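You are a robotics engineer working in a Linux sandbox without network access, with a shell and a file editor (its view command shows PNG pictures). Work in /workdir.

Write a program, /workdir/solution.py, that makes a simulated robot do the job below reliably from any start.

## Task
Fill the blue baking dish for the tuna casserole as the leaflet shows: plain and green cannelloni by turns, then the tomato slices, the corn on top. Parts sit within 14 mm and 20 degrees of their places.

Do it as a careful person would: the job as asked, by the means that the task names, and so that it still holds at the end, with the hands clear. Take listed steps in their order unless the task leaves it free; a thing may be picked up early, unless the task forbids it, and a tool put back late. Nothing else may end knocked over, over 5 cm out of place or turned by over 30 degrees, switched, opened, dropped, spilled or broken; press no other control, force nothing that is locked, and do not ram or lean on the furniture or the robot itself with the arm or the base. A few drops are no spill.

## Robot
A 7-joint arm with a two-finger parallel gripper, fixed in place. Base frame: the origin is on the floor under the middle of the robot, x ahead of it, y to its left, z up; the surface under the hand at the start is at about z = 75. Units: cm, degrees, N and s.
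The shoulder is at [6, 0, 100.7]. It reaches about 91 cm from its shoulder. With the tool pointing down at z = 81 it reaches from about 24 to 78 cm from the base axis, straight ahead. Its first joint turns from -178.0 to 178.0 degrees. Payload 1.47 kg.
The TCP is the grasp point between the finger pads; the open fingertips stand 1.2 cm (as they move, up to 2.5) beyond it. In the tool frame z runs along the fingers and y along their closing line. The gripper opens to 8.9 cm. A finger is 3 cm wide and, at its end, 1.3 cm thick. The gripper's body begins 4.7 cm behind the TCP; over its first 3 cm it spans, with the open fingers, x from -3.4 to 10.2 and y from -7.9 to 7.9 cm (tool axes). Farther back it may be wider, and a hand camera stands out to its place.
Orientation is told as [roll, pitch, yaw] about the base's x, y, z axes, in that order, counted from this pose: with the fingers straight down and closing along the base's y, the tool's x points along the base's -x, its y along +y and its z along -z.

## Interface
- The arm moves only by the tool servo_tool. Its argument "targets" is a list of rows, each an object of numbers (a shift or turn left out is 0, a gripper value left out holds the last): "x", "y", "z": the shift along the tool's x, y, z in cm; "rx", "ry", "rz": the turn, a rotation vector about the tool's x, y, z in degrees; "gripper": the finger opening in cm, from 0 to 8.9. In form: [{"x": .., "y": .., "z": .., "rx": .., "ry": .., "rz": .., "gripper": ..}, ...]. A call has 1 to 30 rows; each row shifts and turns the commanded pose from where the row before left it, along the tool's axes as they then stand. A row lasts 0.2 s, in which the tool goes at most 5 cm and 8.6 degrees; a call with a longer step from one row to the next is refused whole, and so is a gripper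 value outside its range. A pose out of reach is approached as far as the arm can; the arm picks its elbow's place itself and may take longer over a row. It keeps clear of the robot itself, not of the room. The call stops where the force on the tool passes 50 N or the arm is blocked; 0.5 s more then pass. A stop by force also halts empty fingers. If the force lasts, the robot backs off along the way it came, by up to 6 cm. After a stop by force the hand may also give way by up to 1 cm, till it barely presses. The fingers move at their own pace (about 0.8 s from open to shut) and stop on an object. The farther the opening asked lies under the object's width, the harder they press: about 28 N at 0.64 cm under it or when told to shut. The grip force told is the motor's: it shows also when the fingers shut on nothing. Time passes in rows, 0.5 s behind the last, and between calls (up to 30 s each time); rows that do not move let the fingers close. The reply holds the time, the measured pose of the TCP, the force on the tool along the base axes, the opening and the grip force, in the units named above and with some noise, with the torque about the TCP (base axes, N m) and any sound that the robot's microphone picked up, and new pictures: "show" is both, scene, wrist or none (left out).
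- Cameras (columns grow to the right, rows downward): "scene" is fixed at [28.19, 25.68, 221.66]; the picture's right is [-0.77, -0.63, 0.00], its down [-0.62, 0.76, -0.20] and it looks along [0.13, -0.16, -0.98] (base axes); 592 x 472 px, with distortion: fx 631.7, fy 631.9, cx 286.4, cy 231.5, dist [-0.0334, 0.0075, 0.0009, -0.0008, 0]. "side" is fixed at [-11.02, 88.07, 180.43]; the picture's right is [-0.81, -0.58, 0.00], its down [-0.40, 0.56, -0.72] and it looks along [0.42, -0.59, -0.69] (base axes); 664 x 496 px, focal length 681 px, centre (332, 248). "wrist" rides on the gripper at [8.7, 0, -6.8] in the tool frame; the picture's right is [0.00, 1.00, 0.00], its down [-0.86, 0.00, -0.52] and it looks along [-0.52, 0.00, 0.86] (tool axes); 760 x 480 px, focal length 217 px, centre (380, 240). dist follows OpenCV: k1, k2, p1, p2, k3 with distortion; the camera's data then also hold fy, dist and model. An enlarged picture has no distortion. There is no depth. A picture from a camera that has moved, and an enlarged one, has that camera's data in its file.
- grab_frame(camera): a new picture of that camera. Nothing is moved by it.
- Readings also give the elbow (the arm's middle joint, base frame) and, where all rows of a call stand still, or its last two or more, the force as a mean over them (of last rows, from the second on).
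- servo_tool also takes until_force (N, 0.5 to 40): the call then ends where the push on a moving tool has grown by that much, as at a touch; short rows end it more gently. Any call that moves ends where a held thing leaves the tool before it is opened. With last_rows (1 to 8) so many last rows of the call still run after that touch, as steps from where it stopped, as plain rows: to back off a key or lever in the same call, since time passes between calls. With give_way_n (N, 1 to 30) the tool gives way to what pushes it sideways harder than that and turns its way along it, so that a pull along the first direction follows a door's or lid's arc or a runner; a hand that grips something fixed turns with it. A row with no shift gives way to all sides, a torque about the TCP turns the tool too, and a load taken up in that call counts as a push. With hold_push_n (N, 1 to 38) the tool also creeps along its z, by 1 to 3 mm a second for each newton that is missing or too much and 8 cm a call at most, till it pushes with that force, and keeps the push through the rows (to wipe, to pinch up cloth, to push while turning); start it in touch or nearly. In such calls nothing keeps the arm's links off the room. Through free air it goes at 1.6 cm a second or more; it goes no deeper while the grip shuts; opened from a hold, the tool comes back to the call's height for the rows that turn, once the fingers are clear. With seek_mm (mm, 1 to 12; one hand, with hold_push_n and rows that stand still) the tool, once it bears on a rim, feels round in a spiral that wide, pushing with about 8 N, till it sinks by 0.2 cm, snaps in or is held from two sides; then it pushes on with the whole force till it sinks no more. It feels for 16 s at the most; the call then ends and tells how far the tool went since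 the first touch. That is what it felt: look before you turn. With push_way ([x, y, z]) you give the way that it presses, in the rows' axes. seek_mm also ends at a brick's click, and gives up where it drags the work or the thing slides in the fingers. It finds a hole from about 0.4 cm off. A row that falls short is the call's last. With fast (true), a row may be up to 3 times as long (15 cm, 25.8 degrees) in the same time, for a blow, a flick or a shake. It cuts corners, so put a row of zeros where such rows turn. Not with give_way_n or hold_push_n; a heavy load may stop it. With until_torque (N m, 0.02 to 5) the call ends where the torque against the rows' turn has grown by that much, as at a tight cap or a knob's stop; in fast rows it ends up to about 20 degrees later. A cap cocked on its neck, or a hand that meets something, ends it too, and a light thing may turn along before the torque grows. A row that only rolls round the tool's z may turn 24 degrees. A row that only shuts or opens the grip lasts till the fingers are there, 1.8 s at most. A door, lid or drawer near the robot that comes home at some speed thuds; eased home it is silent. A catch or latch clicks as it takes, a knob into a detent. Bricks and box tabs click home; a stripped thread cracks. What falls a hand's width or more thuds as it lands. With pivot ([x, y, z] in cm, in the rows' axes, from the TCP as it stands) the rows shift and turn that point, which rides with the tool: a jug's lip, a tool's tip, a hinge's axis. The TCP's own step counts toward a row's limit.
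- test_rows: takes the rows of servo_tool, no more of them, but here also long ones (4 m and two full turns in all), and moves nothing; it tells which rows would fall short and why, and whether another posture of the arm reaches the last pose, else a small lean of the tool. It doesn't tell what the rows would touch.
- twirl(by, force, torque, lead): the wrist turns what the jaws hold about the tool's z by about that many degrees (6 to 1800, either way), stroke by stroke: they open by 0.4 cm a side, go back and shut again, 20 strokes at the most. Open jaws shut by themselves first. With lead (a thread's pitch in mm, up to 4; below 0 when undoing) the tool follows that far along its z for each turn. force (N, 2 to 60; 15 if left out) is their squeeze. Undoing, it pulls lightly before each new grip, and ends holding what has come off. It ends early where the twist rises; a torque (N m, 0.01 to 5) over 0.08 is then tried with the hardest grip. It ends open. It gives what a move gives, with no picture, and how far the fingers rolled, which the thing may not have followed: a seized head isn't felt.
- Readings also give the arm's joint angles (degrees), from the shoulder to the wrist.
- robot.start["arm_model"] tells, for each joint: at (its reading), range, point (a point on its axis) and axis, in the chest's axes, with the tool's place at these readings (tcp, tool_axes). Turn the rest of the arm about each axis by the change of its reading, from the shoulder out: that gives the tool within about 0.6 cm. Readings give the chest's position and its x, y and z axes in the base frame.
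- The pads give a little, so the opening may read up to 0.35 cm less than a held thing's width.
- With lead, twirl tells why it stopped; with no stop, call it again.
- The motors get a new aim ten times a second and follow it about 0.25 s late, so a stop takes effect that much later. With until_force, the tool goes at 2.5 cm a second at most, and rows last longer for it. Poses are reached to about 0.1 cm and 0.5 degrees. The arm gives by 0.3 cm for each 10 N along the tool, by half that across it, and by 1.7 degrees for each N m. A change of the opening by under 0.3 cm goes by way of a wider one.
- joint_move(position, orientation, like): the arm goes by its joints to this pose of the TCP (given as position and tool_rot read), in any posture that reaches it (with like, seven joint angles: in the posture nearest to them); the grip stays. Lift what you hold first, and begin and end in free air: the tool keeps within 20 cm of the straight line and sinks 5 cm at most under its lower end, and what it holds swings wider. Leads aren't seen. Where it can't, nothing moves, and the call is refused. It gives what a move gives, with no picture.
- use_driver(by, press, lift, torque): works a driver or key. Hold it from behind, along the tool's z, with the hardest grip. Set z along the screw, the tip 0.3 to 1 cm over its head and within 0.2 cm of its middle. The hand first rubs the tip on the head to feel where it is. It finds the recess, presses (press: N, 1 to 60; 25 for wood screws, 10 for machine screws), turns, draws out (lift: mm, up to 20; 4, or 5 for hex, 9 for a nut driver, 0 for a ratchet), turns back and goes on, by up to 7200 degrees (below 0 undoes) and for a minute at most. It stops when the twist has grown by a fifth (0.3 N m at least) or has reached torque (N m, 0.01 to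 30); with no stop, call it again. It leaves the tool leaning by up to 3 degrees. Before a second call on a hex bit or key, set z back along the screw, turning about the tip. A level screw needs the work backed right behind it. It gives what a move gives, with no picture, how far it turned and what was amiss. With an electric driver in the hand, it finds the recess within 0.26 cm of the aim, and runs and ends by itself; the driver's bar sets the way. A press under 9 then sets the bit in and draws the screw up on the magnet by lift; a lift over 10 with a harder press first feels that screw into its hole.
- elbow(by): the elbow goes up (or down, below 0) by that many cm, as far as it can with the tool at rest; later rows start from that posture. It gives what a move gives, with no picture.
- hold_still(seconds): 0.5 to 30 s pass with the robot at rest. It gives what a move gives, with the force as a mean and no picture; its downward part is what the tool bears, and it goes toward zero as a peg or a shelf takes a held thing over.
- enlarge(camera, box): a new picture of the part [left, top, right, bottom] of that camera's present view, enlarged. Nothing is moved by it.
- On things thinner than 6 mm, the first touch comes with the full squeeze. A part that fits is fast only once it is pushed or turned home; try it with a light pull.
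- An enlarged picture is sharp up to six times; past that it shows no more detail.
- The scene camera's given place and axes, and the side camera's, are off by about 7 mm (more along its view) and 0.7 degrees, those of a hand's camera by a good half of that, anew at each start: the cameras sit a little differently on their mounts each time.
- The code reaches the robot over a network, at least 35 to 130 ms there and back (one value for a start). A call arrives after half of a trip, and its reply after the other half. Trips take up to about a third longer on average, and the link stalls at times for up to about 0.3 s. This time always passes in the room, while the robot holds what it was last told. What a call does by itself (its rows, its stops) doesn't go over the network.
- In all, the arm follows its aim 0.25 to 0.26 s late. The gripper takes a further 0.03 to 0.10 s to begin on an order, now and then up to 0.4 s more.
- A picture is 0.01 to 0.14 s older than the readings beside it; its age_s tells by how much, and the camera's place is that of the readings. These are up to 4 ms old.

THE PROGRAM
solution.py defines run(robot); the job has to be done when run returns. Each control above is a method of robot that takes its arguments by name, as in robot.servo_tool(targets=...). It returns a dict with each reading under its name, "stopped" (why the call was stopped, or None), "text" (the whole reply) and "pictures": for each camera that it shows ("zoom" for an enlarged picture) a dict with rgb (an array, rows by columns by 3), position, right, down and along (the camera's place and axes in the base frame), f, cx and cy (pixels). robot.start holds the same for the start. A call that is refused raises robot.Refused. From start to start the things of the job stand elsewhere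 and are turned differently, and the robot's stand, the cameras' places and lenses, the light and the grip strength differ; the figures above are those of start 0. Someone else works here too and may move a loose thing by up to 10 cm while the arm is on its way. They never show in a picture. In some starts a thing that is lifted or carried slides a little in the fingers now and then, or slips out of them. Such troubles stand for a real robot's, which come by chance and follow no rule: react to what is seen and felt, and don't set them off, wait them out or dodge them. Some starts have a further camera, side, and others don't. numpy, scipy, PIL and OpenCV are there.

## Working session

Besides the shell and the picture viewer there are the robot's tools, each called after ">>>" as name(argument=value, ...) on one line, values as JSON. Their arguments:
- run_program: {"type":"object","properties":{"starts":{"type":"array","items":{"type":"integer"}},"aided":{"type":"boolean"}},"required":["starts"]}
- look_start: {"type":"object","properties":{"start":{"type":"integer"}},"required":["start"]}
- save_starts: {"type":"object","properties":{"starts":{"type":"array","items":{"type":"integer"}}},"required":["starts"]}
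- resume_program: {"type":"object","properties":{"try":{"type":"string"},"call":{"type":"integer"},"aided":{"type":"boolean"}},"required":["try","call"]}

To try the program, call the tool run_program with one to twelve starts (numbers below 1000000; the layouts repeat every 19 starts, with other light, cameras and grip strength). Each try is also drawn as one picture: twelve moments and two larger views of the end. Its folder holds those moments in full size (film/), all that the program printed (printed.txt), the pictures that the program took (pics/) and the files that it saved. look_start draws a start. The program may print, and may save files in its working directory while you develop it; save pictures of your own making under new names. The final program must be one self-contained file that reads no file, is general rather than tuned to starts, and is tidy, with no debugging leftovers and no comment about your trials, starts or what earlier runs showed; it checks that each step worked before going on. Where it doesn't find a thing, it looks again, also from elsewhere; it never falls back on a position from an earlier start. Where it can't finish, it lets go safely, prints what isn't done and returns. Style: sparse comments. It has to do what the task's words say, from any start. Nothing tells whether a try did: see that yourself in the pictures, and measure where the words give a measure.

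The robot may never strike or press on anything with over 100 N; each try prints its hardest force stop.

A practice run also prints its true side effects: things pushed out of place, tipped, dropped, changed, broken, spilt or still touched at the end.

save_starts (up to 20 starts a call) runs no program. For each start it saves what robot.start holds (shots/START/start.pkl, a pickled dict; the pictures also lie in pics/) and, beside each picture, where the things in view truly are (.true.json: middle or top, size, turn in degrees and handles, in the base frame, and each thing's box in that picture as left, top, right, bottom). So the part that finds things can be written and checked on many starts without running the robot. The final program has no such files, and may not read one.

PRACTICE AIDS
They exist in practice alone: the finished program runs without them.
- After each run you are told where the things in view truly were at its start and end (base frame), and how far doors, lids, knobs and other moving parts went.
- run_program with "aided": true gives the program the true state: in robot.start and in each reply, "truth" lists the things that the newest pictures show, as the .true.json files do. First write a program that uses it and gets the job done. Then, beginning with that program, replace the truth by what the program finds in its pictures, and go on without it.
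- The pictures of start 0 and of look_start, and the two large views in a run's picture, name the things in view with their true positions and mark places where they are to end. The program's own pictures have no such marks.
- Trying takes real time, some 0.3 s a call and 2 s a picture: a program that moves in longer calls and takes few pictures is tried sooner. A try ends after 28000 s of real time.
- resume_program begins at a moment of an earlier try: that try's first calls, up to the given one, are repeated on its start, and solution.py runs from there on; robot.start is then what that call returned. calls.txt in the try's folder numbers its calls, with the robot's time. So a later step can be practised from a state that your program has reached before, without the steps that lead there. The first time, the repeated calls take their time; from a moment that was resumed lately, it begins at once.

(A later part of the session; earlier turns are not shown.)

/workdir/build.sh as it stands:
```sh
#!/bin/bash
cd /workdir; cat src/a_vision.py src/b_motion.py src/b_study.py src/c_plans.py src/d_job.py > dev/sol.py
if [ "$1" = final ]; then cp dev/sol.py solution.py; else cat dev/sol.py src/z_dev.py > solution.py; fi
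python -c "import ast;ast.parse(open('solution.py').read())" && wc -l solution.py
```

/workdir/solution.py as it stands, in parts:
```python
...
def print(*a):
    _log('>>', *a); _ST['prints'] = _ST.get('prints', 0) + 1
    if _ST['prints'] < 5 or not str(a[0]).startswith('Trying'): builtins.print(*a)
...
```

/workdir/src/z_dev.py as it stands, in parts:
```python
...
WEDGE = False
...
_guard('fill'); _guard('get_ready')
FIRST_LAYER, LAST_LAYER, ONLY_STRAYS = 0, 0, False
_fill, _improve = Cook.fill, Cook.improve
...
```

```bash
cd /workdir/dev; for r in 033_start3003 033_start2053 033_start2072 033_start2091 033_start77; do echo == $r; grep -B3 -A8 "PARK ROLLED" ../runs/$r/log.txt | sed -E 's/ +/ /g; s/ J \[.*//' | cut -c1-170; done; grep -h " SEE" ../runs/033*/log.txt | awk 'NF==9' | cut -c1-200
```

```text
== 033_start3003
 285 #110 feel short 0.64 off [0.08 0.17] F [-0.6, -0.3, 1.0] touch
 286 #111 grip 3.48 -> 3.46 0.1 F [-1.1, -0.5, -0.6]
 287 #112 PARK True
 287 #112 PARK ROLLED -34 True
 287 #112 >> Trying again: the plain part has to be gripped flat.
 298 #122 STUDY 0 4->4 unsure 29s
 298 #122 SEE p0.6,-0.2,-0.0/0(0.4) g0.1,-0.1,-0.0/0(0.2) p0.1,-0.2,-0.0/0(0.1) g-0.0,-0.1,-0.0/0(0.1)
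 333 #126 PICK plain [-22.41 5.19 2.2 ] err [ 0.21 0.04 -0. ] yaw -0 tilt 0/0 post [ 68. -37. 0. 0.] 4.9
 340 #129 feel short -0.03 off [ 0.1 -0.06] F [0.2, -0.1, 0.8] 
 342 #130 grip 1.60 -> 3.10 28.4 F [0.1, 0.5, 1.1]
 347 #134 held change [-0.01 -0.02 0.02] 0 share 0.93
 347 #134 over: dish [ 0.14 0.05 -0. ] yaw 1 tilt 0/0 | held [ 0.18 -0.01 0.03] yaw -0 tilt 0/0
== 033_start2053
 294 #110 feel short 0.52 off [-0.04 -0.32] F [0.7, 0.7, 0.8] touch
 295 #111 grip 3.48 -> 3.39 0.1 F [0.2, 1.1, 1.6]
 296 #112 PARK True
 296 #112 PARK ROLLED 39 True
 296 #112 >> Trying again: the plain part has to be gripped flat.
 305 #121 STUDY 0 4->4 unsure 29s
 305 #121 SEE p0.4,-0.2,-0.0/0(0.4) g0.1,-0.2,-0.0/0(0.2) p0.1,-0.1,-0.0/0(0.2) g-0.2,0.1,-0.0/0(0.2)
 340 #125 PICK plain [-21.86 5.21 2.41] err [ 0.26 0.01 -0.21] yaw 1 tilt 2/0 post [ 67. -37. 0. 0.] 4.9
 346 #128 feel short -0.06 off [-0.02 -0.09] F [0.5, -0.2, 1.3] 
 348 #129 grip 1.60 -> 3.09 25.1 F [0.7, 0.2, 0.2]
 353 #133 held change [ 0.19 0.03 -0.04] 1 share 0.95
 353 #133 over: dish [ 0.01 0.02 -0. ] yaw 0 tilt 0/0 | held [ 0.1 0. -0.14] yaw 0 tilt 1/0
== 033_start2072
 192 #72 feel short 0.62 off [0.04 0.23] F [-0.2, 0.4, 0.6] touch
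 193 #73 grip 3.50 -> 3.54 0.3 F [-0.8, 0.2, 0.3]
 194 #74 PARK True
 194 #74 PARK ROLLED -36 True
 194 #74 >> Trying again: the plain part has to be gripped flat.
 204 #83 STUDY 0 2->2 unsure 15s
 204 #83 SEE p0.5,-0.3,-0.0/0(0.5) g0.4,-0.3,-0.0/0(0.4)
 228 #87 PICK plain [-22.42 5.16 2.27] err [ 0.19 0.09 -0.07] yaw 0 tilt 0/0 post [ 68. -36. 0. 0.] 4.9
 236 #90 feel short 0.01 off [-0.03 -0.07] F [0.7, -0.4, 0.4] 
 237 #91 grip 1.60 -> 3.07 28.2 F [0.3, 0.2, -0.2]
 244 #95 held change [-0.04 -0.03 0.01] 0 share 0.95
 244 #95 over: dish [ 0.17 0. -0. ] yaw 0 tilt 0/0 | held [ 0.22 -0.01 -0.05] yaw 0 tilt 0/1
== 033_start2091
 192 #72 feel short 0.44 off [-0.2 0.31] F [-0.2, -0.9, 0.4] touch
 193 #73 grip 3.51 -> 3.57 0.2 F [-0.4, 0.2, 1.3]
 194 #74 PARK True
 194 #74 PARK ROLLED -34 True
 194 #74 >> Trying again: the plain part has to be gripped flat.
 204 #83 STUDY 0 2->2 unsure 17s
 204 #83 SEE p0.5,-0.3,-0.0/0(0.6) g0.2,0.1,-0.0/0(0.3)
 232 #87 PICK plain [-28.58 -8.6 2.3 ] err [ 0.25 0.09 -0.1 ] yaw -0 tilt 0/0 post [ 62. -48. 0. 0.] 4.9
 242 #90 feel short -0.02 off [0.1 0.01] F [0.4, -0.1, 0.0] 
 243 #91 grip 1.60 -> 3.07 28.2 F [1.4, 0.4, 1.3]
 250 #95 held change [-0.05 0.12 -0.03] 1 share 0.97
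 250 #95 over: dish [0.22 0.12 0. ] yaw 0 tilt 0/0 | held [ 0.3 0.06 -0.08] yaw 0 tilt 1/0
== 033_start77
 196 #72 feel short 0.61 off [-0.06 0.12] F [0.2, 0.7, -0.1] touch
 197 #73 grip 3.50 -> 3.45 0.0 F [1.2, 0.2, 0.6]
 198 #74 PARK True
 198 #74 PARK ROLLED -33 True
 198 #74 >> Trying again: the plain part has to be gripped flat.
 209 #83 STUDY 0 2->2 unsure 16s
 209 #83 SEE p0.4,-0.1,-0.0/0(0.3) g0.3,-0.1,-0.0/0(0.4)
 234 #87 PICK plain [-22.69 4.84 2.34] err [ 0.05 0.06 -0.15] yaw -0 tilt 0/0 post [ 67. -37. -5. 5.] 4.9
 242 #90 feel short -0.12 off [0.06 0.01] F [-0.6, 0.6, 0.0] 
 244 #91 grip 1.60 -> 3.11 21.8 F [-0.3, 0.3, 0.7]
 248 #95 held change [-0.04 0.08 -0.1 ] 0 share 0.89
 248 #95 over: dish [-0.01 0.15 -0.02] yaw -0 tilt 0/0 | held [ 0.14 0.07 -0.09] yaw -0 tilt 0/0
  473 #187 SEE p0.5,-0.2,-0.0/0(0.4) g0.1,-0.2,-0.0/0(0.2) p0.1,-0.2,-0.0/0(0.2) g-0.1,0.1,-0.0/0(0.2) p-0.2,0.1,-0.0/0(0.3) g-0.5,-0.2,-0.0/0(0.5)
  383 #167 SEE p0.5,-0.3,-0.0/0(0.5) g0.4,-0.3,-0.0/0(0.4) p0.2,-0.2,-0.0/0(0.2) g-0.1,-0.1,-0.0/0(0.1) p-0.1,-0.2,-0.0/0(0.2) g-0.5,-0.2,-0.0/0(0.6)
  389 #166 SEE p0.5,-0.3,-0.0/0(0.6) g0.3,0.1,-0.0/0(0.3) p-0.0,-0.2,-0.0/0(0.2) g0.1,0.1,-0.0/0(0.1) p-0.2,-0.2,-0.0/0(0.3) g-0.6,-0.1,-0.0/0(0.6)
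  406 #167 SEE p0.5,-0.2,-0.0/0(0.4) g0.1,-0.1,-0.0/0(0.2) p0.0,-0.2,-0.0/0(0.1) g-0.0,-0.1,-0.0/0(0.1) p-0.2,-0.1,-0.0/0(0.2) g-0.5,-0.3,-0.0/0(0.4)
  424 #180 SEE p0.4,-0.1,-0.0/0(0.3) g0.3,-0.1,-0.0/0(0.4) p0.5,-0.1,-0.0/0(0.4) g0.2,-0.0,-0.0/0(0.2) p-0.1,-0.1,-0.0/0(0.2) g-0.4,-0.3,-0.0/0(0.4)
```

```bash
cd /workdir; sed -i 's/^FIRST_LAYER, LAST_LAYER, ONLY_STRAYS = 0, 0, False/FIRST_LAYER, LAST_LAYER, ONLY_STRAYS = 0, 2, False/' src/z_dev.py; ./build.sh final; awk 'length>120{print "long line " FNR}' solution.py; grep -c "truth\|pickle\|open(\|WEDGE\|_log" solution.py; diff dev/final_032.py solution.py; tail -20 solution.py; ls runs | grep -c "start301[2-9]\|start302[0-3]"; md5sum solution.py
```

```text
1749 solution.py
0
445a446,453
> def held_roll(tube, view, share):
>     """The angle by which a held tube is rolled, if that clearly betters this share; else 0."""
>     rolled, better = max((fit(tube.moved(np.array([0, 0, 0, roll, 0, 0])), [view], (0.6, 0.15, 0.4, 25, 4, 1.5),
>                               reaches=(0.5, 0.3, 0.25, 0.25)) for roll in (-35, 35)), key=lambda result: result[1])
>     roll = wrap(bearing(tube.relative(rolled).axes[1:, 1]), 180)
>     return roll if abs(roll) > 22 and better > max(0.8, share + 0.06) else 0.0
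> 
> 
1589a1598,1606
>     def park_rolled(self, roll):
>         """A rolled tube may tip on edge in the dish, so it is set down elsewhere if there is a place."""
>         self.cleared = [spot for spot in self.cleared if flat_distance(spot.at, self.taken_from.at) > 4]
>         level, self.held = self.held, self.held.moved(np.array([0, 0, 0, np.sign(roll) * 22, 0, 0]))
>         if self.park():
>             return True
>         self.held = level
>         return False
> 
1631a1649,1650
>                 if held.kind in TUBES and (roll := held_roll(held, view, share)) and self.park_rolled(roll):
>                     raise Setback(f"the {held.kind} part has to be gripped flat")
        self.travel(stance(36.0, azimuth(self.arm.tool.at), 103.0))


def run(robot):
    cook, left = Cook(robot), layers()
    try:
        cook.get_ready()
        for name, places in layers().items():
            firm = cook.fill(places)
            left[name] = cook.match(cook.layer(), [ALLOWED])[0]
            if not firm:
                break
    except Exception as trouble:
        print(f"Giving up: {trouble!r}.")
    try:
        cook.withdraw()
    except (Setback, robot.Refused) as trouble:
        print(f"The hand couldn't withdraw fully: {trouble}.")
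    missing = [f"{name} ({len(places)} places)" for name, places in left.items() if places]
    print("Not done: " + ", ".join(missing) + "." if missing else "The dish is filled.")
0
c06d46ae17c36651ac2d67b010e0846f  solution.py
```

>>> run_program(starts=[3012,3013,3014,3015,3016,3017,3018,3019,3020,3021,3022,3023], aided=false)

```text
start 3012: the program ran to its end; ended at 918 s after 435 calls; force stops 0; side effects: none; picture: runs/034_start3012/film.png
truly, at the start (base frame, cm): blue baking dish middle [34.2, 41.5, 78.1], turned -46.0 degrees; plain cannelloni middle [4.3, 64.2, 77.1], turned -134.0 degrees; spinach cannelloni middle [6.1, 69.6, 76.8], turned -134.0 degrees; plain cannelloni middle [8.2, 52.7, 77.2], turned -39.0 degrees; spinach cannelloni middle [23.5, 71.9, 76.8], turned -14.0 degrees; plain cannelloni middle [12.9, 48.7, 77.2], turned -39.0 degrees; spinach cannelloni middle [25.0, 60.8, 77.2], turned -57.0 degrees; tomato slice middle [33.9, 14.4, 76.2], turned -169.0 degrees; corn wheel middle [49.5, 26.0, 76.7], turned 151.0 degrees; tomato slice middle [44.1, 20.6, 76.3], turned 169.0 degrees; corn wheel middle [22.0, 28.9, 75.9], turned -142.0 degrees; tomato slice middle [44.4, 9.9, 76.3], turned -171.0 degrees; corn wheel middle [55.6, 31.3, 76.7], turned 111.0 degrees; tomato slice middle [49.6, 15.1, 76.3], turned -178.0 degrees; corn wheel middle [70.9, 29.1, 75.9], turned 136.0 degrees; tomato slice middle [48.3, 0.2, 76.2], turned 53.0 degrees
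truly, at the end (base frame, cm): blue baking dish middle [34.2, 41.5, 78.1], turned -46.0 degrees; plain cannelloni middle [37.7, 38.0, 76.8], turned 134.0 degrees; spinach cannelloni middle [40.0, 35.5, 76.8], turned 134.0 degrees; plain cannelloni middle [33.0, 42.9, 76.8], turned -46.0 degrees; spinach cannelloni middle [35.4, 40.4, 76.8], turned -46.0 degrees; plain cannelloni middle [28.4, 47.6, 76.8], turned -46.0 degrees; spinach cannelloni middle [30.6, 45.4, 76.8], turned -45.0 degrees; tomato slice middle [36.2, 43.6, 78.5], turned -139.0 degrees; corn wheel middle [41.2, 38.6, 79.9], turned 165.0 degrees; tomato slice middle [31.5, 48.4, 78.5], turned -146.0 degrees; corn wheel middle [31.4, 48.6, 79.9], turned -159.0 degrees; tomato slice middle [27.5, 44.5, 78.5], turned -127.0 degrees; corn wheel middle [36.2, 43.5, 79.9], turned 142.0 degrees; tomato slice middle [41.1, 38.8, 78.5], turned 167.0 degrees; corn wheel middle [36.9, 34.7, 79.9], turned 167.0 degrees; tomato slice middle [32.4, 39.7, 78.5], turned 84.0 degrees
The dish is filled.

start 3013: the program ran to its end; ended at 850 s after 421 calls; force stops 0; side effects: none; picture: runs/034_start3013/film.png
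truly, at the start (base frame, cm): blue baking dish middle [46.4, -16.4, 78.1], turned -91.0 degrees; plain cannelloni middle [36.3, 21.0, 77.2], turned -3.0 degrees; spinach cannelloni middle [47.8, 21.7, 77.1], turned 1.0 degrees; plain cannelloni middle [34.0, 12.0, 77.2], turned -90.0 degrees; spinach cannelloni middle [47.8, 11.7, 77.2], turned -89.0 degrees; plain cannelloni middle [30.4, 2.1, 77.1], turned -161.0 degrees; spinach cannelloni middle [40.5, 3.5, 77.2], turned -70.0 degrees; tomato slice middle [32.3, -22.4, 75.5], turned 130.0 degrees; corn wheel middle [34.2, -12.4, 75.9], turned 13.0 degrees; tomato slice middle [40.7, -36.6, 76.3], turned 124.0 degrees; corn wheel middle [55.7, -36.6, 76.7], turned 103.0 degrees; tomato slice middle [33.4, -44.4, 76.3], turned 144.0 degrees; corn wheel middle [48.4, -35.1, 76.7], turned -61.0 degrees; tomato slice middle [40.7, -44.4, 76.3], turned 137.0 degrees; corn wheel middle [66.8, -46.4, 75.9], turned 2.0 degrees; tomato slice middle [27.6, -53.2, 76.0], turned -72.0 degrees
truly, at the end (base frame, cm): blue baking dish middle [46.4, -16.4, 78.1], turned -91.0 degrees; plain cannelloni middle [46.3, -21.4, 76.8], turned -90.0 degrees; spinach cannelloni middle [46.3, -18.2, 76.8], turned -91.0 degrees; plain cannelloni middle [46.5, -8.0, 76.8], turned -91.0 degrees; spinach cannelloni middle [46.2, -24.6, 76.8], turned -91.0 degrees; plain cannelloni middle [46.4, -14.9, 76.8], turned -91.0 degrees; spinach cannelloni middle [46.4, -11.3, 76.8], turned -91.0 degrees; tomato slice middle [49.3, -9.6, 78.5], turned 159.0 degrees; corn wheel middle [49.2, -9.4, 79.9], turned 11.0 degrees; tomato slice middle [49.4, -23.2, 78.5], turned 139.0 degrees; corn wheel middle [49.0, -16.4, 79.9], turned 131.0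 degrees; tomato slice middle [49.3, -16.3, 78.5], turned 157.0 degrees; corn wheel middle [49.4, -23.3, 79.9], turned -38.0 degrees; tomato slice middle [43.6, -9.2, 78.5], turned -165.0 degrees; corn wheel middle [43.5, -16.3, 79.9], turned 17.0 degrees; tomato slice middle [43.5, -16.2, 78.5], turned -87.0 degrees
The dish is filled.

start 3014: the program ran to its end; ended at 912 s after 445 calls; force stops 0; side effects: none; picture: runs/034_start3014/film.png
truly, at the start (base frame, cm): blue baking dish middle [50.3, 29.0, 78.1], turned -94.0 degrees; plain cannelloni middle [32.4, 64.4, 77.2], turned 91.0 degrees; spinach cannelloni middle [44.4, 67.6, 76.8], turned -108.0 degrees; plain cannelloni middle [39.1, 56.3, 77.2], turned -86.0 degrees; spinach cannelloni middle [52.9, 57.0, 77.2], turned -85.0 degrees; plain cannelloni middle [35.0, 41.5, 76.2], turned 93.0 degrees; spinach cannelloni middle [53.2, 50.8, 77.2], turned -87.0 degrees; tomato slice middle [32.3, 13.0, 76.1], turned -33.0 degrees; corn wheel middle [48.2, -6.1, 76.7], turned -8.0 degrees; tomato slice middle [40.7, 8.4, 76.3], turned 124.0 degrees; corn wheel middle [54.1, 9.2, 76.7], turned 64.0 degrees; tomato slice middle [30.3, 2.7, 76.3], turned -56.0 degrees; corn wheel middle [53.6, 0.3, 76.7], turned -12.0 degrees; tomato slice middle [40.7, 0.6, 76.3], turned 137.0 degrees; corn wheel middle [66.2, -2.5, 75.9], turned -92.0 degrees; tomato slice middle [29.7, -8.5, 76.3], turned 42.0 degrees
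truly, at the end (base frame, cm): blue baking dish middle [50.3, 29.0, 78.1], turned -94.0 degrees; plain cannelloni middle [49.8, 23.8, 76.8], turned 87.0 degrees; spinach cannelloni middle [49.6, 20.7, 76.8], turned -93.0 degrees; plain cannelloni middle [50.4, 30.6, 76.8], turned -93.0 degrees; spinach cannelloni middle [50.1, 27.3, 76.8], turned -92.0 degrees; plain cannelloni middle [50.6, 37.3, 76.8], turned 87.0 degrees; spinach cannelloni middle [50.5, 34.1, 76.8], turned -94.0 degrees; tomato slice middle [52.7, 22.0, 78.5], turned -22.0 degrees; corn wheel middle [52.8, 29.0, 79.9], turned 34.0 degrees; tomato slice middle [53.3, 35.5, 78.5], turned 151.0 degrees; corn wheel middle [52.9, 35.5, 79.9], turned 91.0 degrees; tomato slice middle [47.7, 36.1, 78.5], turned -14.0 degrees; corn wheel middle [52.4, 21.9, 79.9], turned 14.0 degrees; tomato slice middle [53.1, 28.8, 78.5], turned 163.0 degrees; corn wheel middle [46.5, 22.1, 79.9], turned -82.0 degrees; tomato slice middle [47.4, 29.1, 78.5], turned 98.0 degrees
The dish is filled.

start 3015: the program ran to its end; ended at 860 s after 416 calls; force stops 0; side effects: none; picture: runs/034_start3015/film.png
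truly, at the start (base frame, cm): blue baking dish middle [32.6, 47.8, 78.1], turned -43.0 degrees; plain cannelloni middle [-0.3, 67.8, 77.0], turned -85.0 degrees; spinach cannelloni middle [14.0, 77.8, 77.2], turned -14.0 degrees; plain cannelloni middle [7.5, 59.0, 77.2], turned 128.0 degrees; spinach cannelloni middle [23.9, 76.5, 77.0], turned -54.0 degrees; plain cannelloni middle [11.8, 56.3, 77.2], turned -46.0 degrees; spinach cannelloni middle [21.9, 65.8, 77.2], turned -46.0 degrees; tomato slice middle [37.9, 21.3, 76.3], turned -172.0 degrees; corn wheel middle [39.8, 57.5, 75.9], turned -55.0 degrees; tomato slice middle [43.3, 26.3, 76.3], turned 166.0 degrees; corn wheel middle [53.8, 40.9, 76.7], turned 50.0 degrees; tomato slice middle [43.2, 15.6, 76.3], turned -174.0 degrees; corn wheel middle [68.5, 41.3, 75.9], turned 153.0 degrees; tomato slice middle [48.6, 20.6, 76.3], turned 179.0 degrees; corn wheel middle [56.6, 34.6, 76.7], turned -39.0 degrees; tomato slice middle [48.5, 9.9, 76.3], turned 161.0 degrees
truly, at the end (base frame, cm): blue baking dish middle [32.6, 47.8, 78.1], turned -43.0 degrees; plain cannelloni middle [36.2, 44.3, 76.8], turned -43.0 degrees; spinach cannelloni middle [33.7, 46.6, 76.8], turned -43.0 degrees; plain cannelloni middle [31.4, 49.0, 76.8], turned 138.0 degrees; spinach cannelloni middle [38.7, 42.1, 76.8], turned -43.0 degrees; plain cannelloni middle [26.6, 53.5, 76.8], turned -44.0 degrees; spinach cannelloni middle [28.9, 51.2, 76.8], turned -43.0 degrees; tomato slice middle [39.5, 45.0, 78.5], turned -107.0 degrees; corn wheel middle [39.5, 45.0, 79.9], turned -54.0 degrees; tomato slice middle [29.6, 54.6, 78.5], turned -146.0 degrees; corn wheel middle [34.4, 50.0, 79.9], turned 52.0 degrees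; tomato slice middle [25.7, 50.5, 78.5], turned -108.0 degrees; corn wheel middle [30.6, 45.8, 79.9], turned 169.0 degrees; tomato slice middle [34.5, 50.0, 78.5], turned -142.0 degrees; corn wheel middle [25.5, 50.4, 79.9], turned -8.0 degrees; tomato slice middle [30.6, 45.8, 78.5], turned -152.0 degrees
The dish is filled.

start 3016: the program ran to its end; ended at 809 s after 403 calls; force stops 0; side effects: none; picture: runs/034_start3016/film.png
truly, at the start (base frame, cm): blue baking dish middle [48.3, -5.0, 78.1], turned -85.0 degrees; plain cannelloni middle [37.8, 27.2, 77.2], turned -88.0 degrees; spinach cannelloni middle [43.1, 34.5, 76.2], turned 96.0 degrees; plain cannelloni middle [37.8, 21.0, 77.2], turned -89.0 degrees; spinach cannelloni middle [51.6, 21.0, 77.2], turned -88.0 degrees; plain cannelloni middle [34.2, 11.2, 77.2], turned 166.0 degrees; spinach cannelloni middle [51.6, 14.8, 77.2], turned -90.0 degrees; tomato slice middle [31.2, -9.3, 75.5], turned -96.0 degrees; corn wheel middle [66.0, -27.2, 75.9], turned -11.0 degrees; tomato slice middle [40.7, -26.6, 76.3], turned 124.0 degrees; corn wheel middle [53.7, -25.7, 76.7], turned 39.0 degrees; tomato slice middle [33.4, -34.4, 76.3], turned 144.0 degrees; corn wheel middle [48.4, -34.4, 76.7], turned 91.0 degrees; tomato slice middle [40.7, -34.4, 76.3], turned 137.0 degrees; corn wheel middle [32.8, -27.0, 76.7], turned -79.0 degrees; tomato slice middle [29.6, -44.4, 76.3], turned 180.0 degrees
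truly, at the end (base frame, cm): blue baking dish middle [48.3, -5.1, 78.1], turned -84.0 degrees; plain cannelloni middle [48.6, -10.1, 76.8], turned -84.0 degrees; spinach cannelloni middle [49.2, -13.2, 76.8], turned 96.0 degrees; plain cannelloni middle [48.1, -3.4, 76.8], turned -84.0 degrees; spinach cannelloni middle [48.4, -6.8, 76.8], turned -84.0 degrees; plain cannelloni middle [47.4, 3.4, 76.8], turned 96.0 degrees; spinach cannelloni middle [47.7, 0.0, 76.8], turned -84.0 degrees; tomato slice middle [50.5, 2.1, 78.5], turned -60.0 degrees; corn wheel middle [44.8, 1.7, 79.9], turned 25.0 degrees; tomato slice middle [51.8, -11.8, 78.5], turned 173.0 degrees; corn wheel middle [50.3, 2.1, 79.9], turned 89.0 degrees; tomato slice middle [44.8, 1.4, 78.5], turned -149.0 degrees; corn wheel middle [51.2, -4.8, 79.9], turned 128.0 degrees; tomato slice middle [51.2, -4.9, 78.5], turned -172.0 degrees; corn wheel middle [51.7, -11.7, 79.9], turned -43.0 degrees; tomato slice middle [45.5, -5.4, 78.5], turned -129.0 degrees
The dish is filled.

start 3017: the program ran to its end; ended at 955 s after 459 calls; force stops 0; side effects: none; picture: runs/034_start3017/film.png
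truly, at the start (base frame, cm): blue baking dish middle [40.1, 43.4, 78.1], turned -108.0 degrees; plain cannelloni middle [8.2, 68.5, 77.2], turned 27.0 degrees; spinach cannelloni middle [14.4, 76.1, 76.9], turned -102.0 degrees; plain cannelloni middle [19.2, 60.6, 77.2], turned 27.0 degrees; spinach cannelloni middle [24.4, 70.3, 77.2], turned -45.0 degrees; plain cannelloni middle [15.9, 50.3, 77.2], turned -160.0 degrees; spinach cannelloni middle [30.2, 63.5, 77.2], turned -130.0 degrees; tomato slice middle [46.0, 22.5, 76.3], turned -170.0 degrees; corn wheel middle [56.6, 33.1, 76.7], turned 151.0 degrees; tomato slice middle [51.1, 27.6, 76.3], turned 169.0 degrees; corn wheel middle [67.7, 48.2, 75.9], turned 45.0 degrees; tomato slice middle [51.5, 17.0, 76.3], turned -171.0 degrees; corn wheel middle [62.1, 27.6, 76.7], turned 136.0 degrees; tomato slice middle [56.6, 22.1, 76.3], turned -178.0 degrees; corn wheel middle [67.2, 32.7, 76.7], turned 151.0 degrees; tomato slice middle [59.3, 6.5, 76.1], turned -175.0 degrees
truly, at the end (base frame, cm): blue baking dish middle [40.1, 43.4, 78.1], turned -108.0 degrees; plain cannelloni middle [38.7, 38.7, 76.8], turned -108.0 degrees; spinach cannelloni middle [37.7, 35.6, 76.8], turned -109.0 degrees; plain cannelloni middle [40.6, 45.0, 76.8], turned -107.0 degrees; spinach cannelloni middle [39.7, 41.8, 76.8], turned -108.0 degrees; plain cannelloni middle [42.7, 51.4, 76.8], turned 72.0 degrees; spinach cannelloni middle [41.8, 48.4, 76.8], turned 72.0 degrees; tomato slice middle [41.0, 35.8, 78.5], turned -126.0 degrees; corn wheel middle [45.2, 49.0, 79.9], turned 148.0 degrees; tomato slice middle [45.6, 49.2, 78.5], turned -178.0 degrees; corn wheel middle [35.2, 37.5, 79.9], turned -2.0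 degrees; tomato slice middle [39.5, 50.9, 78.5], turned -128.0 degrees; corn wheel middle [40.8, 35.5, 79.9], turned 135.0 degrees; tomato slice middle [43.2, 42.2, 78.5], turned -162.0 degrees; corn wheel middle [43.0, 42.4, 79.9], turned 178.0 degrees; tomato slice middle [37.5, 44.1, 78.5], turned -135.0 degrees
Trying again: the green part slipped out.
The dish is filled.

start 3018: the program ran to its end; ended at 834 s after 410 calls; force stops 0; side effects: none; picture: runs/034_start3018/film.png
truly, at the start (base frame, cm): blue baking dish middle [50.8, 1.0, 78.1], turned -92.0 degrees; plain cannelloni middle [30.5, 35.6, 77.2], turned 108.0 degrees; spinach cannelloni middle [51.2, 32.8, 77.2], turned -91.0 degrees; plain cannelloni middle [33.6, 22.5, 77.2], turned -90.0 degrees; spinach cannelloni middle [51.2, 26.6, 77.2], turned -88.0 degrees; plain cannelloni middle [32.8, 6.8, 76.2], turned -132.0 degrees; spinach cannelloni middle [56.0, 22.0, 77.2], turned -91.0 degrees; tomato slice middle [30.2, -19.0, 76.3], turned -122.0 degrees; corn wheel middle [47.0, -20.9, 76.7], turned 104.0 degrees; tomato slice middle [39.3, -20.7, 76.3], turned 122.0 degrees; corn wheel middle [55.1, -25.8, 76.7], turned -166.0 degrees; tomato slice middle [31.7, -28.3, 76.3], turned 142.0 degrees; corn wheel middle [37.7, -9.6, 75.9], turned -58.0 degrees; tomato slice middle [39.0, -28.5, 76.3], turned 135.0 degrees; corn wheel middle [67.4, -24.2, 75.9], turned 103.0 degrees; tomato slice middle [31.5, -36.1, 76.3], turned 117.0 degrees
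truly, at the end (base frame, cm): blue baking dish middle [50.8, 1.0, 78.1], turned -92.0 degrees; plain cannelloni middle [50.7, -3.9, 76.8], turned 88.0 degrees; spinach cannelloni middle [51.2, 6.1, 76.8], turned -91.0 degrees; plain cannelloni middle [50.7, 2.7, 76.8], turned -93.0 degrees; spinach cannelloni middle [50.7, -0.7, 76.8], turned -92.0 degrees; plain cannelloni middle [51.1, 9.3, 76.8], turned -91.0 degrees; spinach cannelloni middle [50.5, -7.1, 76.8], turned -92.0 degrees; tomato slice middle [53.5, -5.7, 78.5], turned -79.0 degrees; corn wheel middle [53.7, -6.1, 79.9], turned 133.0 degrees; tomato slice middle [54.4, 7.9, 78.5], turned -165.0 degrees; corn wheel middle [53.9, 0.9, 79.9], turned -138.0 degrees; tomato slice middle [48.2, 8.2, 78.5], turned -161.0 degrees; corn wheel middle [54.1, 8.2, 79.9], turned -45.0 degrees; tomato slice middle [54.0, 0.9, 78.5], turned 148.0 degrees; corn wheel middle [48.2, 8.3, 79.9], turned 130.0 degrees; tomato slice middle [48.0, 1.3, 78.5], turned -171.0 degrees
The dish is filled.

start 3019: the program ran to its end; ended at 850 s after 418 calls; force stops 0; side effects: none; picture: runs/034_start3019/film.png
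truly, at the start (base frame, cm): blue baking dish middle [46.3, -9.3, 78.1], turned -88.0 degrees; plain cannelloni middle [31.5, 24.6, 77.2], turned 96.0 degrees; spinach cannelloni middle [68.7, 18.7, 76.2], turned -122.0 degrees; plain cannelloni middle [33.8, 18.2, 77.2], turned -87.0 degrees; spinach cannelloni middle [47.6, 18.5, 77.2], turned -86.0 degrees; plain cannelloni middle [34.0, 12.0, 77.2], turned -88.0 degrees; spinach cannelloni middle [47.8, 12.4, 77.2], turned -88.0 degrees; tomato slice middle [31.8, -15.0, 75.5], turned -64.0 degrees; corn wheel middle [62.7, -48.9, 75.9], turned 29.0 degrees; tomato slice middle [38.4, -33.2, 76.3], turned 126.0 degrees; corn wheel middle [53.2, -31.7, 76.7], turned -71.0 degrees; tomato slice middle [31.4, -41.2, 76.3], turned 146.0 degrees; corn wheel middle [46.9, -34.9, 76.7], turned 177.0 degrees; tomato slice middle [38.7, -41.0, 76.3], turned 139.0 degrees; corn wheel middle [54.0, -45.0, 76.7], turned -79.0 degrees; tomato slice middle [31.7, -49.0, 76.3], turned 121.0 degrees
truly, at the end (base frame, cm): blue baking dish middle [46.3, -9.3, 78.1], turned -88.0 degrees; plain cannelloni middle [46.5, -14.4, 76.8], turned 91.0 degrees; spinach cannelloni middle [46.5, -17.8, 76.8], turned -88.0 degrees; plain cannelloni middle [46.1, -7.7, 76.8], turned -88.0 degrees; spinach cannelloni middle [46.6, -11.1, 76.8], turned -89.0 degrees; plain cannelloni middle [46.0, -0.9, 76.8], turned -88.0 degrees; spinach cannelloni middle [46.2, -4.4, 76.8], turned -88.0 degrees; tomato slice middle [49.1, -2.3, 78.5], turned -49.0 degrees; corn wheel middle [43.5, -9.5, 79.9], turned 60.0 degrees; tomato slice middle [49.5, -16.1, 78.5], turned 158.0 degrees; corn wheel middle [49.1, -16.2, 79.9], turned -41.0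 degrees; tomato slice middle [43.3, -2.8, 78.5], turned -152.0 degrees; corn wheel middle [49.1, -2.3, 79.9], turned -152.0 degrees; tomato slice middle [49.3, -9.4, 78.5], turned -175.0 degrees; corn wheel middle [49.2, -9.4, 79.9], turned -48.0 degrees; tomato slice middle [43.5, -9.6, 78.5], turned 168.0 degrees
The dish is filled.

start 3020: the program ran to its end; ended at 815 s after 401 calls; force stops 0; side effects: none; picture: runs/034_start3020/film.png
truly, at the start (base frame, cm): blue baking dish middle [41.7, 34.0, 78.1], turned -46.0 degrees; plain cannelloni middle [5.0, 51.7, 76.8], turned -100.0 degrees; spinach cannelloni middle [18.3, 62.2, 76.9], turned -85.0 degrees; plain cannelloni middle [14.6, 42.7, 77.2], turned -43.0 degrees; spinach cannelloni middle [24.3, 52.6, 77.2], turned -42.0 degrees; plain cannelloni middle [18.1, 31.8, 77.1], turned 25.0 degrees; spinach cannelloni middle [28.7, 48.2, 77.2], turned -44.0 degrees; tomato slice middle [40.5, 5.5, 76.0], turned -47.0 degrees; corn wheel middle [28.8, 28.1, 75.9], turned 161.0 degrees; tomato slice middle [51.1, 13.5, 76.3], turned 169.0 degrees; corn wheel middle [63.9, 20.4, 76.7], turned 135.0 degrees; tomato slice middle [51.5, 2.8, 76.3], turned -171.0 degrees; corn wheel middle [36.5, 15.1, 75.9], turned 163.0 degrees; tomato slice middle [56.6, 8.0, 76.3], turned -178.0 degrees; corn wheel middle [69.7, 15.4, 76.7], turned 145.0 degrees; tomato slice middle [59.5, -7.4, 76.1], turned -55.0 degrees
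truly, at the end (base frame, cm): blue baking dish middle [41.7, 34.0, 78.1], turned -46.0 degrees; plain cannelloni middle [45.0, 30.3, 76.8], turned 134.0 degrees; spinach cannelloni middle [47.5, 28.4, 76.8], turned -46.0 degrees; plain cannelloni middle [40.4, 35.2, 76.8], turned -46.0 degrees; spinach cannelloni middle [42.9, 33.1, 76.8], turned -45.0 degrees; plain cannelloni middle [35.8, 40.1, 76.8], turned -45.0 degrees; spinach cannelloni middle [38.1, 37.8, 76.8], turned -44.0 degrees; tomato slice middle [48.6, 31.1, 78.5], turned -19.0 degrees; corn wheel middle [39.1, 41.3, 79.9], turned 160.0 degrees; tomato slice middle [39.1, 41.1, 78.5], turned -163.0 degrees; corn wheel middle [43.9, 36.2, 79.9], turned 162.0 degrees; tomato slice middle [34.8, 37.0, 78.5], turned -128.0 degrees; corn wheel middle [48.7, 31.2, 79.9], turned 161.0 degrees; tomato slice middle [43.8, 36.1, 78.5], turned -135.0 degrees; corn wheel middle [34.6, 37.0, 79.9], turned -157.0 degrees; tomato slice middle [39.5, 32.0, 78.5], turned 3.0 degrees
The dish is filled.

start 3021: the program ran to its end; ended at 796 s after 403 calls; force stops 0; side effects: none; picture: runs/034_start3021/film.png
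truly, at the start (base frame, cm): blue baking dish middle [50.7, 5.5, 78.1], turned -82.0 degrees; plain cannelloni middle [39.7, 42.7, 77.2], turned 94.0 degrees; spinach cannelloni middle [52.7, 44.1, 77.0], turned -170.0 degrees; plain cannelloni middle [42.8, 34.8, 77.2], turned -85.0 degrees; spinach cannelloni middle [62.0, 34.2, 76.7], turned 49.0 degrees; plain cannelloni middle [36.5, 27.2, 77.2], turned -91.0 degrees; spinach cannelloni middle [50.3, 26.8, 77.2], turned -91.0 degrees; tomato slice middle [33.4, -16.6, 76.3], turned 145.0 degrees; corn wheel middle [66.3, -23.1, 75.9], turned 21.0 degrees; tomato slice middle [40.7, -16.6, 76.3], turned 124.0 degrees; corn wheel middle [55.7, -13.5, 76.7], turned -178.0 degrees; tomato slice middle [33.4, -24.4, 76.3], turned 144.0 degrees; corn wheel middle [32.9, 2.0, 75.9], turned 115.0 degrees; tomato slice middle [45.5, -24.4, 76.3], turned 84.0 degrees; corn wheel middle [55.7, -24.4, 76.7], turned 106.0 degrees; tomato slice middle [27.6, -36.7, 76.0], turned 162.0 degrees
truly, at the end (base frame, cm): blue baking dish middle [50.7, 5.5, 78.1], turned -82.0 degrees; plain cannelloni middle [51.5, 0.4, 76.8], turned 98.0 degrees; spinach cannelloni middle [50.9, 4.1, 76.8], turned 97.0 degrees; plain cannelloni middle [50.6, 7.3, 76.8], turned -83.0 degrees; spinach cannelloni middle [51.9, -3.0, 76.8], turned -82.0 degrees; plain cannelloni middle [49.5, 13.9, 76.8], turned -82.0 degrees; spinach cannelloni middle [50.1, 10.6, 76.8], turned -83.0 degrees; tomato slice middle [54.6, -1.0, 78.5], turned -117.0 degrees; corn wheel middle [49.0, -1.9, 79.9], turned 58.0 degrees; tomato slice middle [52.7, 12.9, 78.5], turned 176.0 degrees; corn wheel middle [54.5, -0.9, 79.9], turned -155.0 degrees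; tomato slice middle [46.9, 11.8, 78.5], turned -133.0 degrees; corn wheel middle [52.5, 12.9, 79.9], turned 153.0 degrees; tomato slice middle [53.7, 6.1, 78.5], turned 123.0 degrees; corn wheel middle [53.7, 6.0, 79.9], turned 144.0 degrees; tomato slice middle [48.0, 5.2, 78.5], turned -55.0 degrees
The dish is filled.

start 3022: the program ran to its end; ended at 1016 s after 479 calls; force stops 0; side effects: none; picture: runs/034_start3022/film.png
truly, at the start (base frame, cm): blue baking dish middle [27.0, 47.7, 78.1], turned -45.0 degrees; plain cannelloni middle [-12.2, 60.8, 76.2], turned -134.0 degrees; spinach cannelloni middle [-4.0, 71.9, 77.0], turned -153.0 degrees; plain cannelloni middle [0.6, 61.6, 77.2], turned -43.0 degrees; spinach cannelloni middle [10.3, 71.4, 77.2], turned -42.0 degrees; plain cannelloni middle [3.3, 48.5, 76.4], turned 89.0 degrees; spinach cannelloni middle [14.7, 67.0, 77.2], turned -44.0 degrees; tomato slice middle [21.7, 28.6, 75.5], turned -126.0 degrees; corn wheel middle [47.3, 35.5, 76.7], turned -127.0 degrees; tomato slice middle [36.0, 27.2, 76.3], turned 165.0 degrees; corn wheel middle [42.0, 49.3, 75.9], turned 53.0 degrees; tomato slice middle [30.4, 19.2, 76.3], turned -140.0 degrees; corn wheel middle [10.4, 42.6, 75.9], turned 7.0 degrees; tomato slice middle [41.1, 21.3, 76.3], turned 178.0 degrees; corn wheel middle [39.9, 33.4, 76.7], turned -136.0 degrees; tomato slice middle [40.8, 10.6, 76.3], turned 160.0 degrees
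truly, at the end (base frame, cm): blue baking dish middle [27.0, 47.6, 78.1], turned -45.0 degrees; plain cannelloni middle [30.5, 44.1, 76.9], turned 134.0 degrees; spinach cannelloni middle [32.9, 41.8, 76.8], turned 135.0 degrees; plain cannelloni middle [20.9, 53.7, 76.8], turned -44.0 degrees; spinach cannelloni middle [28.2, 46.2, 76.8], turned -46.0 degrees; plain cannelloni middle [26.1, 48.5, 76.8], turned 134.0 degrees; spinach cannelloni middle [23.4, 51.2, 76.8], turned -45.0 degrees; tomato slice middle [24.2, 54.3, 78.5], turned -171.0 degrees; corn wheel middle [29.1, 49.6, 79.9], turned -99.0 degrees; tomato slice middle [34.0, 44.6, 78.6], turned -151.0 degrees; corn wheel middle [23.9, 54.3, 79.9], turned 82.0 degrees; tomato slice middle [29.3, 49.7, 78.5], turned -95.0 degrees; corn wheel middle [34.0, 44.5, 80.0], turned -10.0 degrees; tomato slice middle [20.3, 50.3, 78.5], turned -122.0 degrees; corn wheel middle [20.3, 50.5, 79.9], turned -77.0 degrees; tomato slice middle [24.9, 45.5, 78.5], turned 174.0 degrees
Trying again: the plain part has to be gripped flat.
Trying again: the green part isn't where it was.
Trying again: the green part slipped out.
Trying again: the green part slipped out.
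The dish is filled.

start 3023: the program ran to its end; ended at 1004 s after 508 calls; force stops 0; side effects: none; picture: runs/034_start3023/film.png
truly, at the start (base frame, cm): blue baking dish middle [48.5, -14.8, 78.1], turned -89.0 degrees; plain cannelloni middle [34.0, 21.5, 77.2], turned 4.0 degrees; spinach cannelloni middle [53.8, 22.4, 77.1], turned -142.0 degrees; plain cannelloni middle [35.4, 12.5, 77.2], turned -90.0 degrees; spinach cannelloni middle [49.2, 12.1, 77.2], turned -89.0 degrees; plain cannelloni middle [32.5, -2.5, 76.2], turned 98.0 degrees; spinach cannelloni middle [49.0, 5.9, 77.2], turned -91.0 degrees; tomato slice middle [28.0, -34.3, 76.0], turned -23.0 degrees; corn wheel middle [34.7, -13.3, 75.9], turned -149.0 degrees; tomato slice middle [40.7, -36.6, 76.3], turned 124.0 degrees; corn wheel middle [72.7, -53.5, 75.9], turned -123.0 degrees; tomato slice middle [33.4, -44.4, 76.3], turned 144.0 degrees; corn wheel middle [67.2, -33.9, 75.9], turned 9.0 degrees; tomato slice middle [42.1, -45.2, 76.3], turned -120.0 degrees; corn wheel middle [74.5, -38.8, 75.9], turned -169.0 degrees; tomato slice middle [27.9, -53.9, 76.0], turned -4.0 degrees
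truly, at the end (base frame, cm): blue baking dish middle [48.5, -14.8, 78.1], turned -89.0 degrees; plain cannelloni middle [48.6, -19.9, 76.8], turned -89.0 degrees; spinach cannelloni middle [48.7, -16.3, 76.8], turned -88.0 degrees; plain cannelloni middle [48.4, -13.0, 76.8], turned -88.0 degrees; spinach cannelloni middle [48.6, -23.0, 76.8], turned -89.0 degrees; plain cannelloni middle [48.5, -6.3, 76.8], turned 93.0 degrees; spinach cannelloni middle [48.4, -9.7, 76.8], turned -88.0 degrees; tomato slice middle [51.4, -21.5, 78.5], turned 5.0 degrees; corn wheel middle [51.3, -7.7, 79.9], turned -147.0 degrees; tomato slice middle [51.4, -7.8, 78.5], turned 155.0 degrees; corn wheel middle [45.8, -21.9, 79.9], turned -92.0 degrees; tomato slice middle [45.4, -8.0, 78.5], turned 145.0 degrees; corn wheel middle [45.6, -14.9, 79.9], turned -6.0 degrees; tomato slice middle [51.5, -14.8, 78.5], turned -88.0 degrees; corn wheel middle [45.4, -7.9, 79.9], turned -168.0 degrees; tomato slice middle [45.8, -14.9, 78.5], turned 12.0 degrees
Trying again: the green part slipped out.
Trying again: the corn part slipped out.
The dish is filled.
```

```bash
cd /workdir; md5sum solution.py; wc -l solution.py; ls runs | tail -20; ls runs/034_start3012 runs/034_start3012/pics | head -150; cat dev/lk.py; cat dev/chk.py
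```

```text
c06d46ae17c36651ac2d67b010e0846f  solution.py
1749 solution.py
032_start3009
032_start3010
032_start3011
033_start2053
033_start2072
033_start2091
033_start3003
033_start77
034_start3012
034_start3013
034_start3014
034_start3015
034_start3016
034_start3017
034_start3018
034_start3019
034_start3020
034_start3021
034_start3022
034_start3023
runs/034_start3012:
calls.txt
film
film.png
pics
printed.txt
solution.py

runs/034_start3012/pics:
000_scene.json
000_scene.png
000_side.json
000_side.png
000_wrist.json
000_wrist.png
005_wrist.json
005_wrist.png
008_wrist.json
008_wrist.png
010_wrist.json
010_wrist.png
013_wrist.json
013_wrist.png
016_wrist.json
016_wrist.png
018_wrist.json
018_wrist.png
021_wrist.json
021_wrist.png
024_wrist.json
024_wrist.png
026_wrist.json
026_wrist.png
029_wrist.json
029_wrist.png
039_wrist.json
039_wrist.png
048_wrist.json
048_wrist.png
051_wrist.json
051_wrist.png
054_wrist.json
054_wrist.png
064_wrist.json
064_wrist.png
072_wrist.json
072_wrist.png
074_wrist.json
074_wrist.png
077_wrist.json
077_wrist.png
087_wrist.json
087_wrist.png
095_wrist.json
095_wrist.png
098_wrist.json
098_wrist.png
100_wrist.json
100_wrist.png
109_wrist.json
109_wrist.png
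117_wrist.json
117_wrist.png
120_wrist.json
120_wrist.png
122_wrist.json
122_wrist.png
138_wrist.json
138_wrist.png
140_wrist.json
140_wrist.png
143_wrist.json
143_wrist.png
151_wrist.json
151_wrist.png
159_wrist.json
159_wrist.png
162_wrist.json
162_wrist.png
164_wrist.json
164_wrist.png
173_wrist.json
173_wrist.png
180_wrist.json
180_wrist.png
181_zoom.json
181_zoom.png
183_wrist.json
183_wrist.png
184_zoom.json
184_zoom.png
187_wrist.json
187_wrist.png
188_zoom.json
188_zoom.png
191_wrist.json
191_wrist.png
193_wrist.json
193_wrist.png
195_wrist.json
195_wrist.png
204_wrist.json
204_wrist.png
212_wrist.json
212_wrist.png
214_wrist.json
214_wrist.png
216_wrist.json
216_wrist.png
226_wrist.json
226_wrist.png
233_wrist.json
233_wrist.png
235_wrist.json
235_wrist.png
238_wrist.json
238_wrist.png
247_wrist.json
247_wrist.png
255_wrist.json
255_wrist.png
257_wrist.json
257_wrist.png
259_wrist.json
259_wrist.png
268_wrist.json
268_wrist.png
276_wrist.json
276_wrist.png
278_wrist.json
278_wrist.png
280_wrist.json
280_wrist.png
290_wrist.json
290_wrist.png
297_wrist.json
297_wrist.png
299_wrist.json
299_wrist.png
301_wrist.json
301_wrist.png
311_wrist.json
311_wrist.png
318_wrist.json
318_wrist.png
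319_zoom.json
319_zoom.png
321_wrist.json
321_wrist.png
322_zoom.json
from sol import *
import pickle,json,glob,sys,os
np.set_printoptions(precision=2,suppress=True,linewidth=200)
KN={'plain':'plain','spina':'green','tomat':'tomato','corn ':'corn','blue ':'dish'}
COL={'plain':(255,255,160),'corn':(255,190,0),'green':(0,200,0),'tomato':(255,0,0),'dish':(0,60,255),'white':(190,190,190),'brown':(110,60,30)}
def rundir(r): return glob.glob(f'/workdir/runs/*{r}')[-1] if not os.path.isdir(str(r)) else r
def looks(r):
    L=pickle.load(open(rundir(r)+'/looks.pkl','rb')); F=sorted(glob.glob(rundir(r)+'/pics/*_wrist.png'),key=lambda f:int(os.path.basename(f).split('_')[0]))[1:]
    for l,f in zip(L,F): l['file']=f[:-4]
    return L
def getview(r,L):
    f=L['file']; p=json.load(open(f+'.json')); p['rgb']=cv2.imread(f+'.png')[...,::-1]
    w=View(p,Pose(L['p'],L['R']),L['opening'],L['mount'],L['wood']); w.things=[Pose(a,x,k) for k,a,x in L['things']]; w.truth=L['truth']; w.call=L['call']
    w.held=L['held'] and Pose(L['held'][1],L['held'][2],L['held'][0]); return w
def at(r,call): return getview(r,[L for L in looks(r) if L['call']<=call][-1])
def classes(w):
    o=sum(w.maps[k][...,None]*np.array(c) for k,c in COL.items()); o=o*(1-.6*w.hand[...,None])+w.hand[...,None]*(60,0,60)
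    return np.clip(o,0,255).astype(np.uint8)[...,::-1].copy()
def draw(w,things=(),z=2,cls=False,box=None,edges=False):
    im=cv2.resize(classes(w) if cls else w.rgb.astype(np.uint8)[...,::-1].copy(),None,fx=z,fy=z,interpolation=cv2.INTER_CUBIC)
    P=lambda p: tuple(np.int32(np.round((np.clip(p,-99,9999)+.5)*z-.5)))
    for t in things:
        if t.kind=='leaflet': continue
        for p in outline(w,t)[1]: cv2.circle(im,P(p),1,(255,0,255),-1)
        if edges:
            for p in find_edges(w,t,w.hand,.25)[1]: cv2.circle(im,P(p),1,(255,255,0),-1)
    if box: im=im[box[1]*z:box[3]*z,box[0]*z:box[2]*z].copy()
    cv2.putText(im,str(w.call),(4,20),0,.7,(255,0,255),2)
    return im
def sheet(ims,cols,wd=700,out='/workdir/view/a.png'):
    ims=[cv2.resize(i,(wd,int(wd*ims[0].shape[0]/ims[0].shape[1])),interpolation=cv2.INTER_AREA) for i in ims]
    while len(ims)%cols: ims.append(ims[0]*0)
    cv2.imwrite(out,np.vstack([np.hstack(ims[i:i+cols]) for i in range(0,len(ims),cols)]))
def truths(w):
    out=[]
    for t in w.truth or []:
        k=KN.get(t['name'][:5])
        if not k: continue
        p=lying(t['centre'],t['yaw']+(90 if k in TUBES else 0),k); p.t=t
        if k=='dish': p.at[2]=75
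        out.append(p)
    return out
if __name__=='__main__':
    r=sys.argv[1]; ws=[at(r,int(c)) for c in sys.argv[2:]]
    sheet([draw(w,w.things) for w in ws],min(len(ws),3 if len(ws)>4 else 2),600 if len(ws)>4 else 760)
# true end positions copied from the replies: start, dish x y yaw, then kind x y z [yaw]
from sol import *
import sys
for line in open(sys.argv[1]):
    head,*items=line.strip().split(';'); s,x,y,yaw=head.split(); best=None
    for flip in (0,180):
        D=lying((float(x),float(y),TABLE),float(yaw)+flip); E={}
        for it in items:
            k,*v=it.split(); v=[float(a) for a in v]; k={'p':'plain','g':'green','t':'tomato','c':'corn'}[k]
            P=[p for l in layers().values() for p in l if p.kind==k]; z=P[0].at[2]+TABLE
            e=min(np.linalg.norm(D.local((v[0],v[1],z))-p.at) for p in P)
            E.setdefault('tube' if k in TUBES else k,[]).append(e)
            if k in TUBES: E.setdefault('turn',[]).append(abs(wrap(v[2]-D.yaw,180)))
        if best is None or max(E['tube'])<max(best[1]['tube']): best=(D,E)
    print(s,'plain end towards %.0f'%wrap(best[0].yaw+180),{k:(len(v),round(max(v),2)) for k,v in best[1].items()})
```

```bash
cd /workdir; for d in runs/034_start30*; do echo $d $(ls $d/pics/*_zoom.png | xargs -n1 basename | sed 's/_zoom.png//' | tr '\n' ' '); cmp $d/solution.py solution.py; done; python3 -c "
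import cv2,glob
print(cv2.imread(sorted(glob.glob('runs/034_start3012/pics/*_zoom.png'))[-1]).shape, cv2.imread('runs/034_start3012/film.png').shape)"; ls runs/034_start3012/film; for d in runs/034_start30*; do echo == $d; cat $d/printed.txt; done
```

```text
runs/034_start3012 181 184 188 319 322 325 472 475 478
runs/034_start3013 163 167 170 304 307 311 459 462 465
runs/034_start3014 184 187 190 327 331 334 484 487 490
runs/034_start3015 179 182 185 316 319 323 452 455 458
runs/034_start3016 167 170 174 306 309 312 441 444 447
runs/034_start3017 111 114 118 206 209 212 342 345 349 498 501 504
runs/034_start3018 142 145 149 171 174 178 310 313 316 447 450 453
runs/034_start3019 182 185 188 320 323 326 455 458 461
runs/034_start3020 164 167 170 302 305 308 437 440 443
runs/034_start3021 165 169 172 307 310 313 442 445 448
runs/034_start3022 097 100 104 135 138 141 157 160 163 179 182 185 248 251 254 383 386 389 517 520 523
runs/034_start3023 095 098 101 117 120 124 193 196 199 330 333 336 476 479 482 545 548 552
(480, 760, 3) (1000, 1280, 3)
00_0s.png
01_25s.png
02_94s.png
03_121s.png
04_154s.png
05_200s.png
06_286s.png
07_360s.png
08_461s.png
09_570s.png
10_779s.png
11_918s.png
== runs/034_start3012
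The dish is filled.
== runs/034_start3013
The dish is filled.
== runs/034_start3014
The dish is filled.
== runs/034_start3015
The dish is filled.
== runs/034_start3016
The dish is filled.
== runs/034_start3017
Trying again: the green part slipped out.
The dish is filled.
== runs/034_start3018
The dish is filled.
== runs/034_start3019
The dish is filled.
== runs/034_start3020
The dish is filled.
== runs/034_start3021
The dish is filled.
== runs/034_start3022
Trying again: the plain part has to be gripped flat.
Trying again: the green part isn't where it was.
Trying again: the green part slipped out.
Trying again: the green part slipped out.
The dish is filled.
== runs/034_start3023
Trying again: the green part slipped out.
Trying again: the corn part slipped out.
The dish is filled.
```

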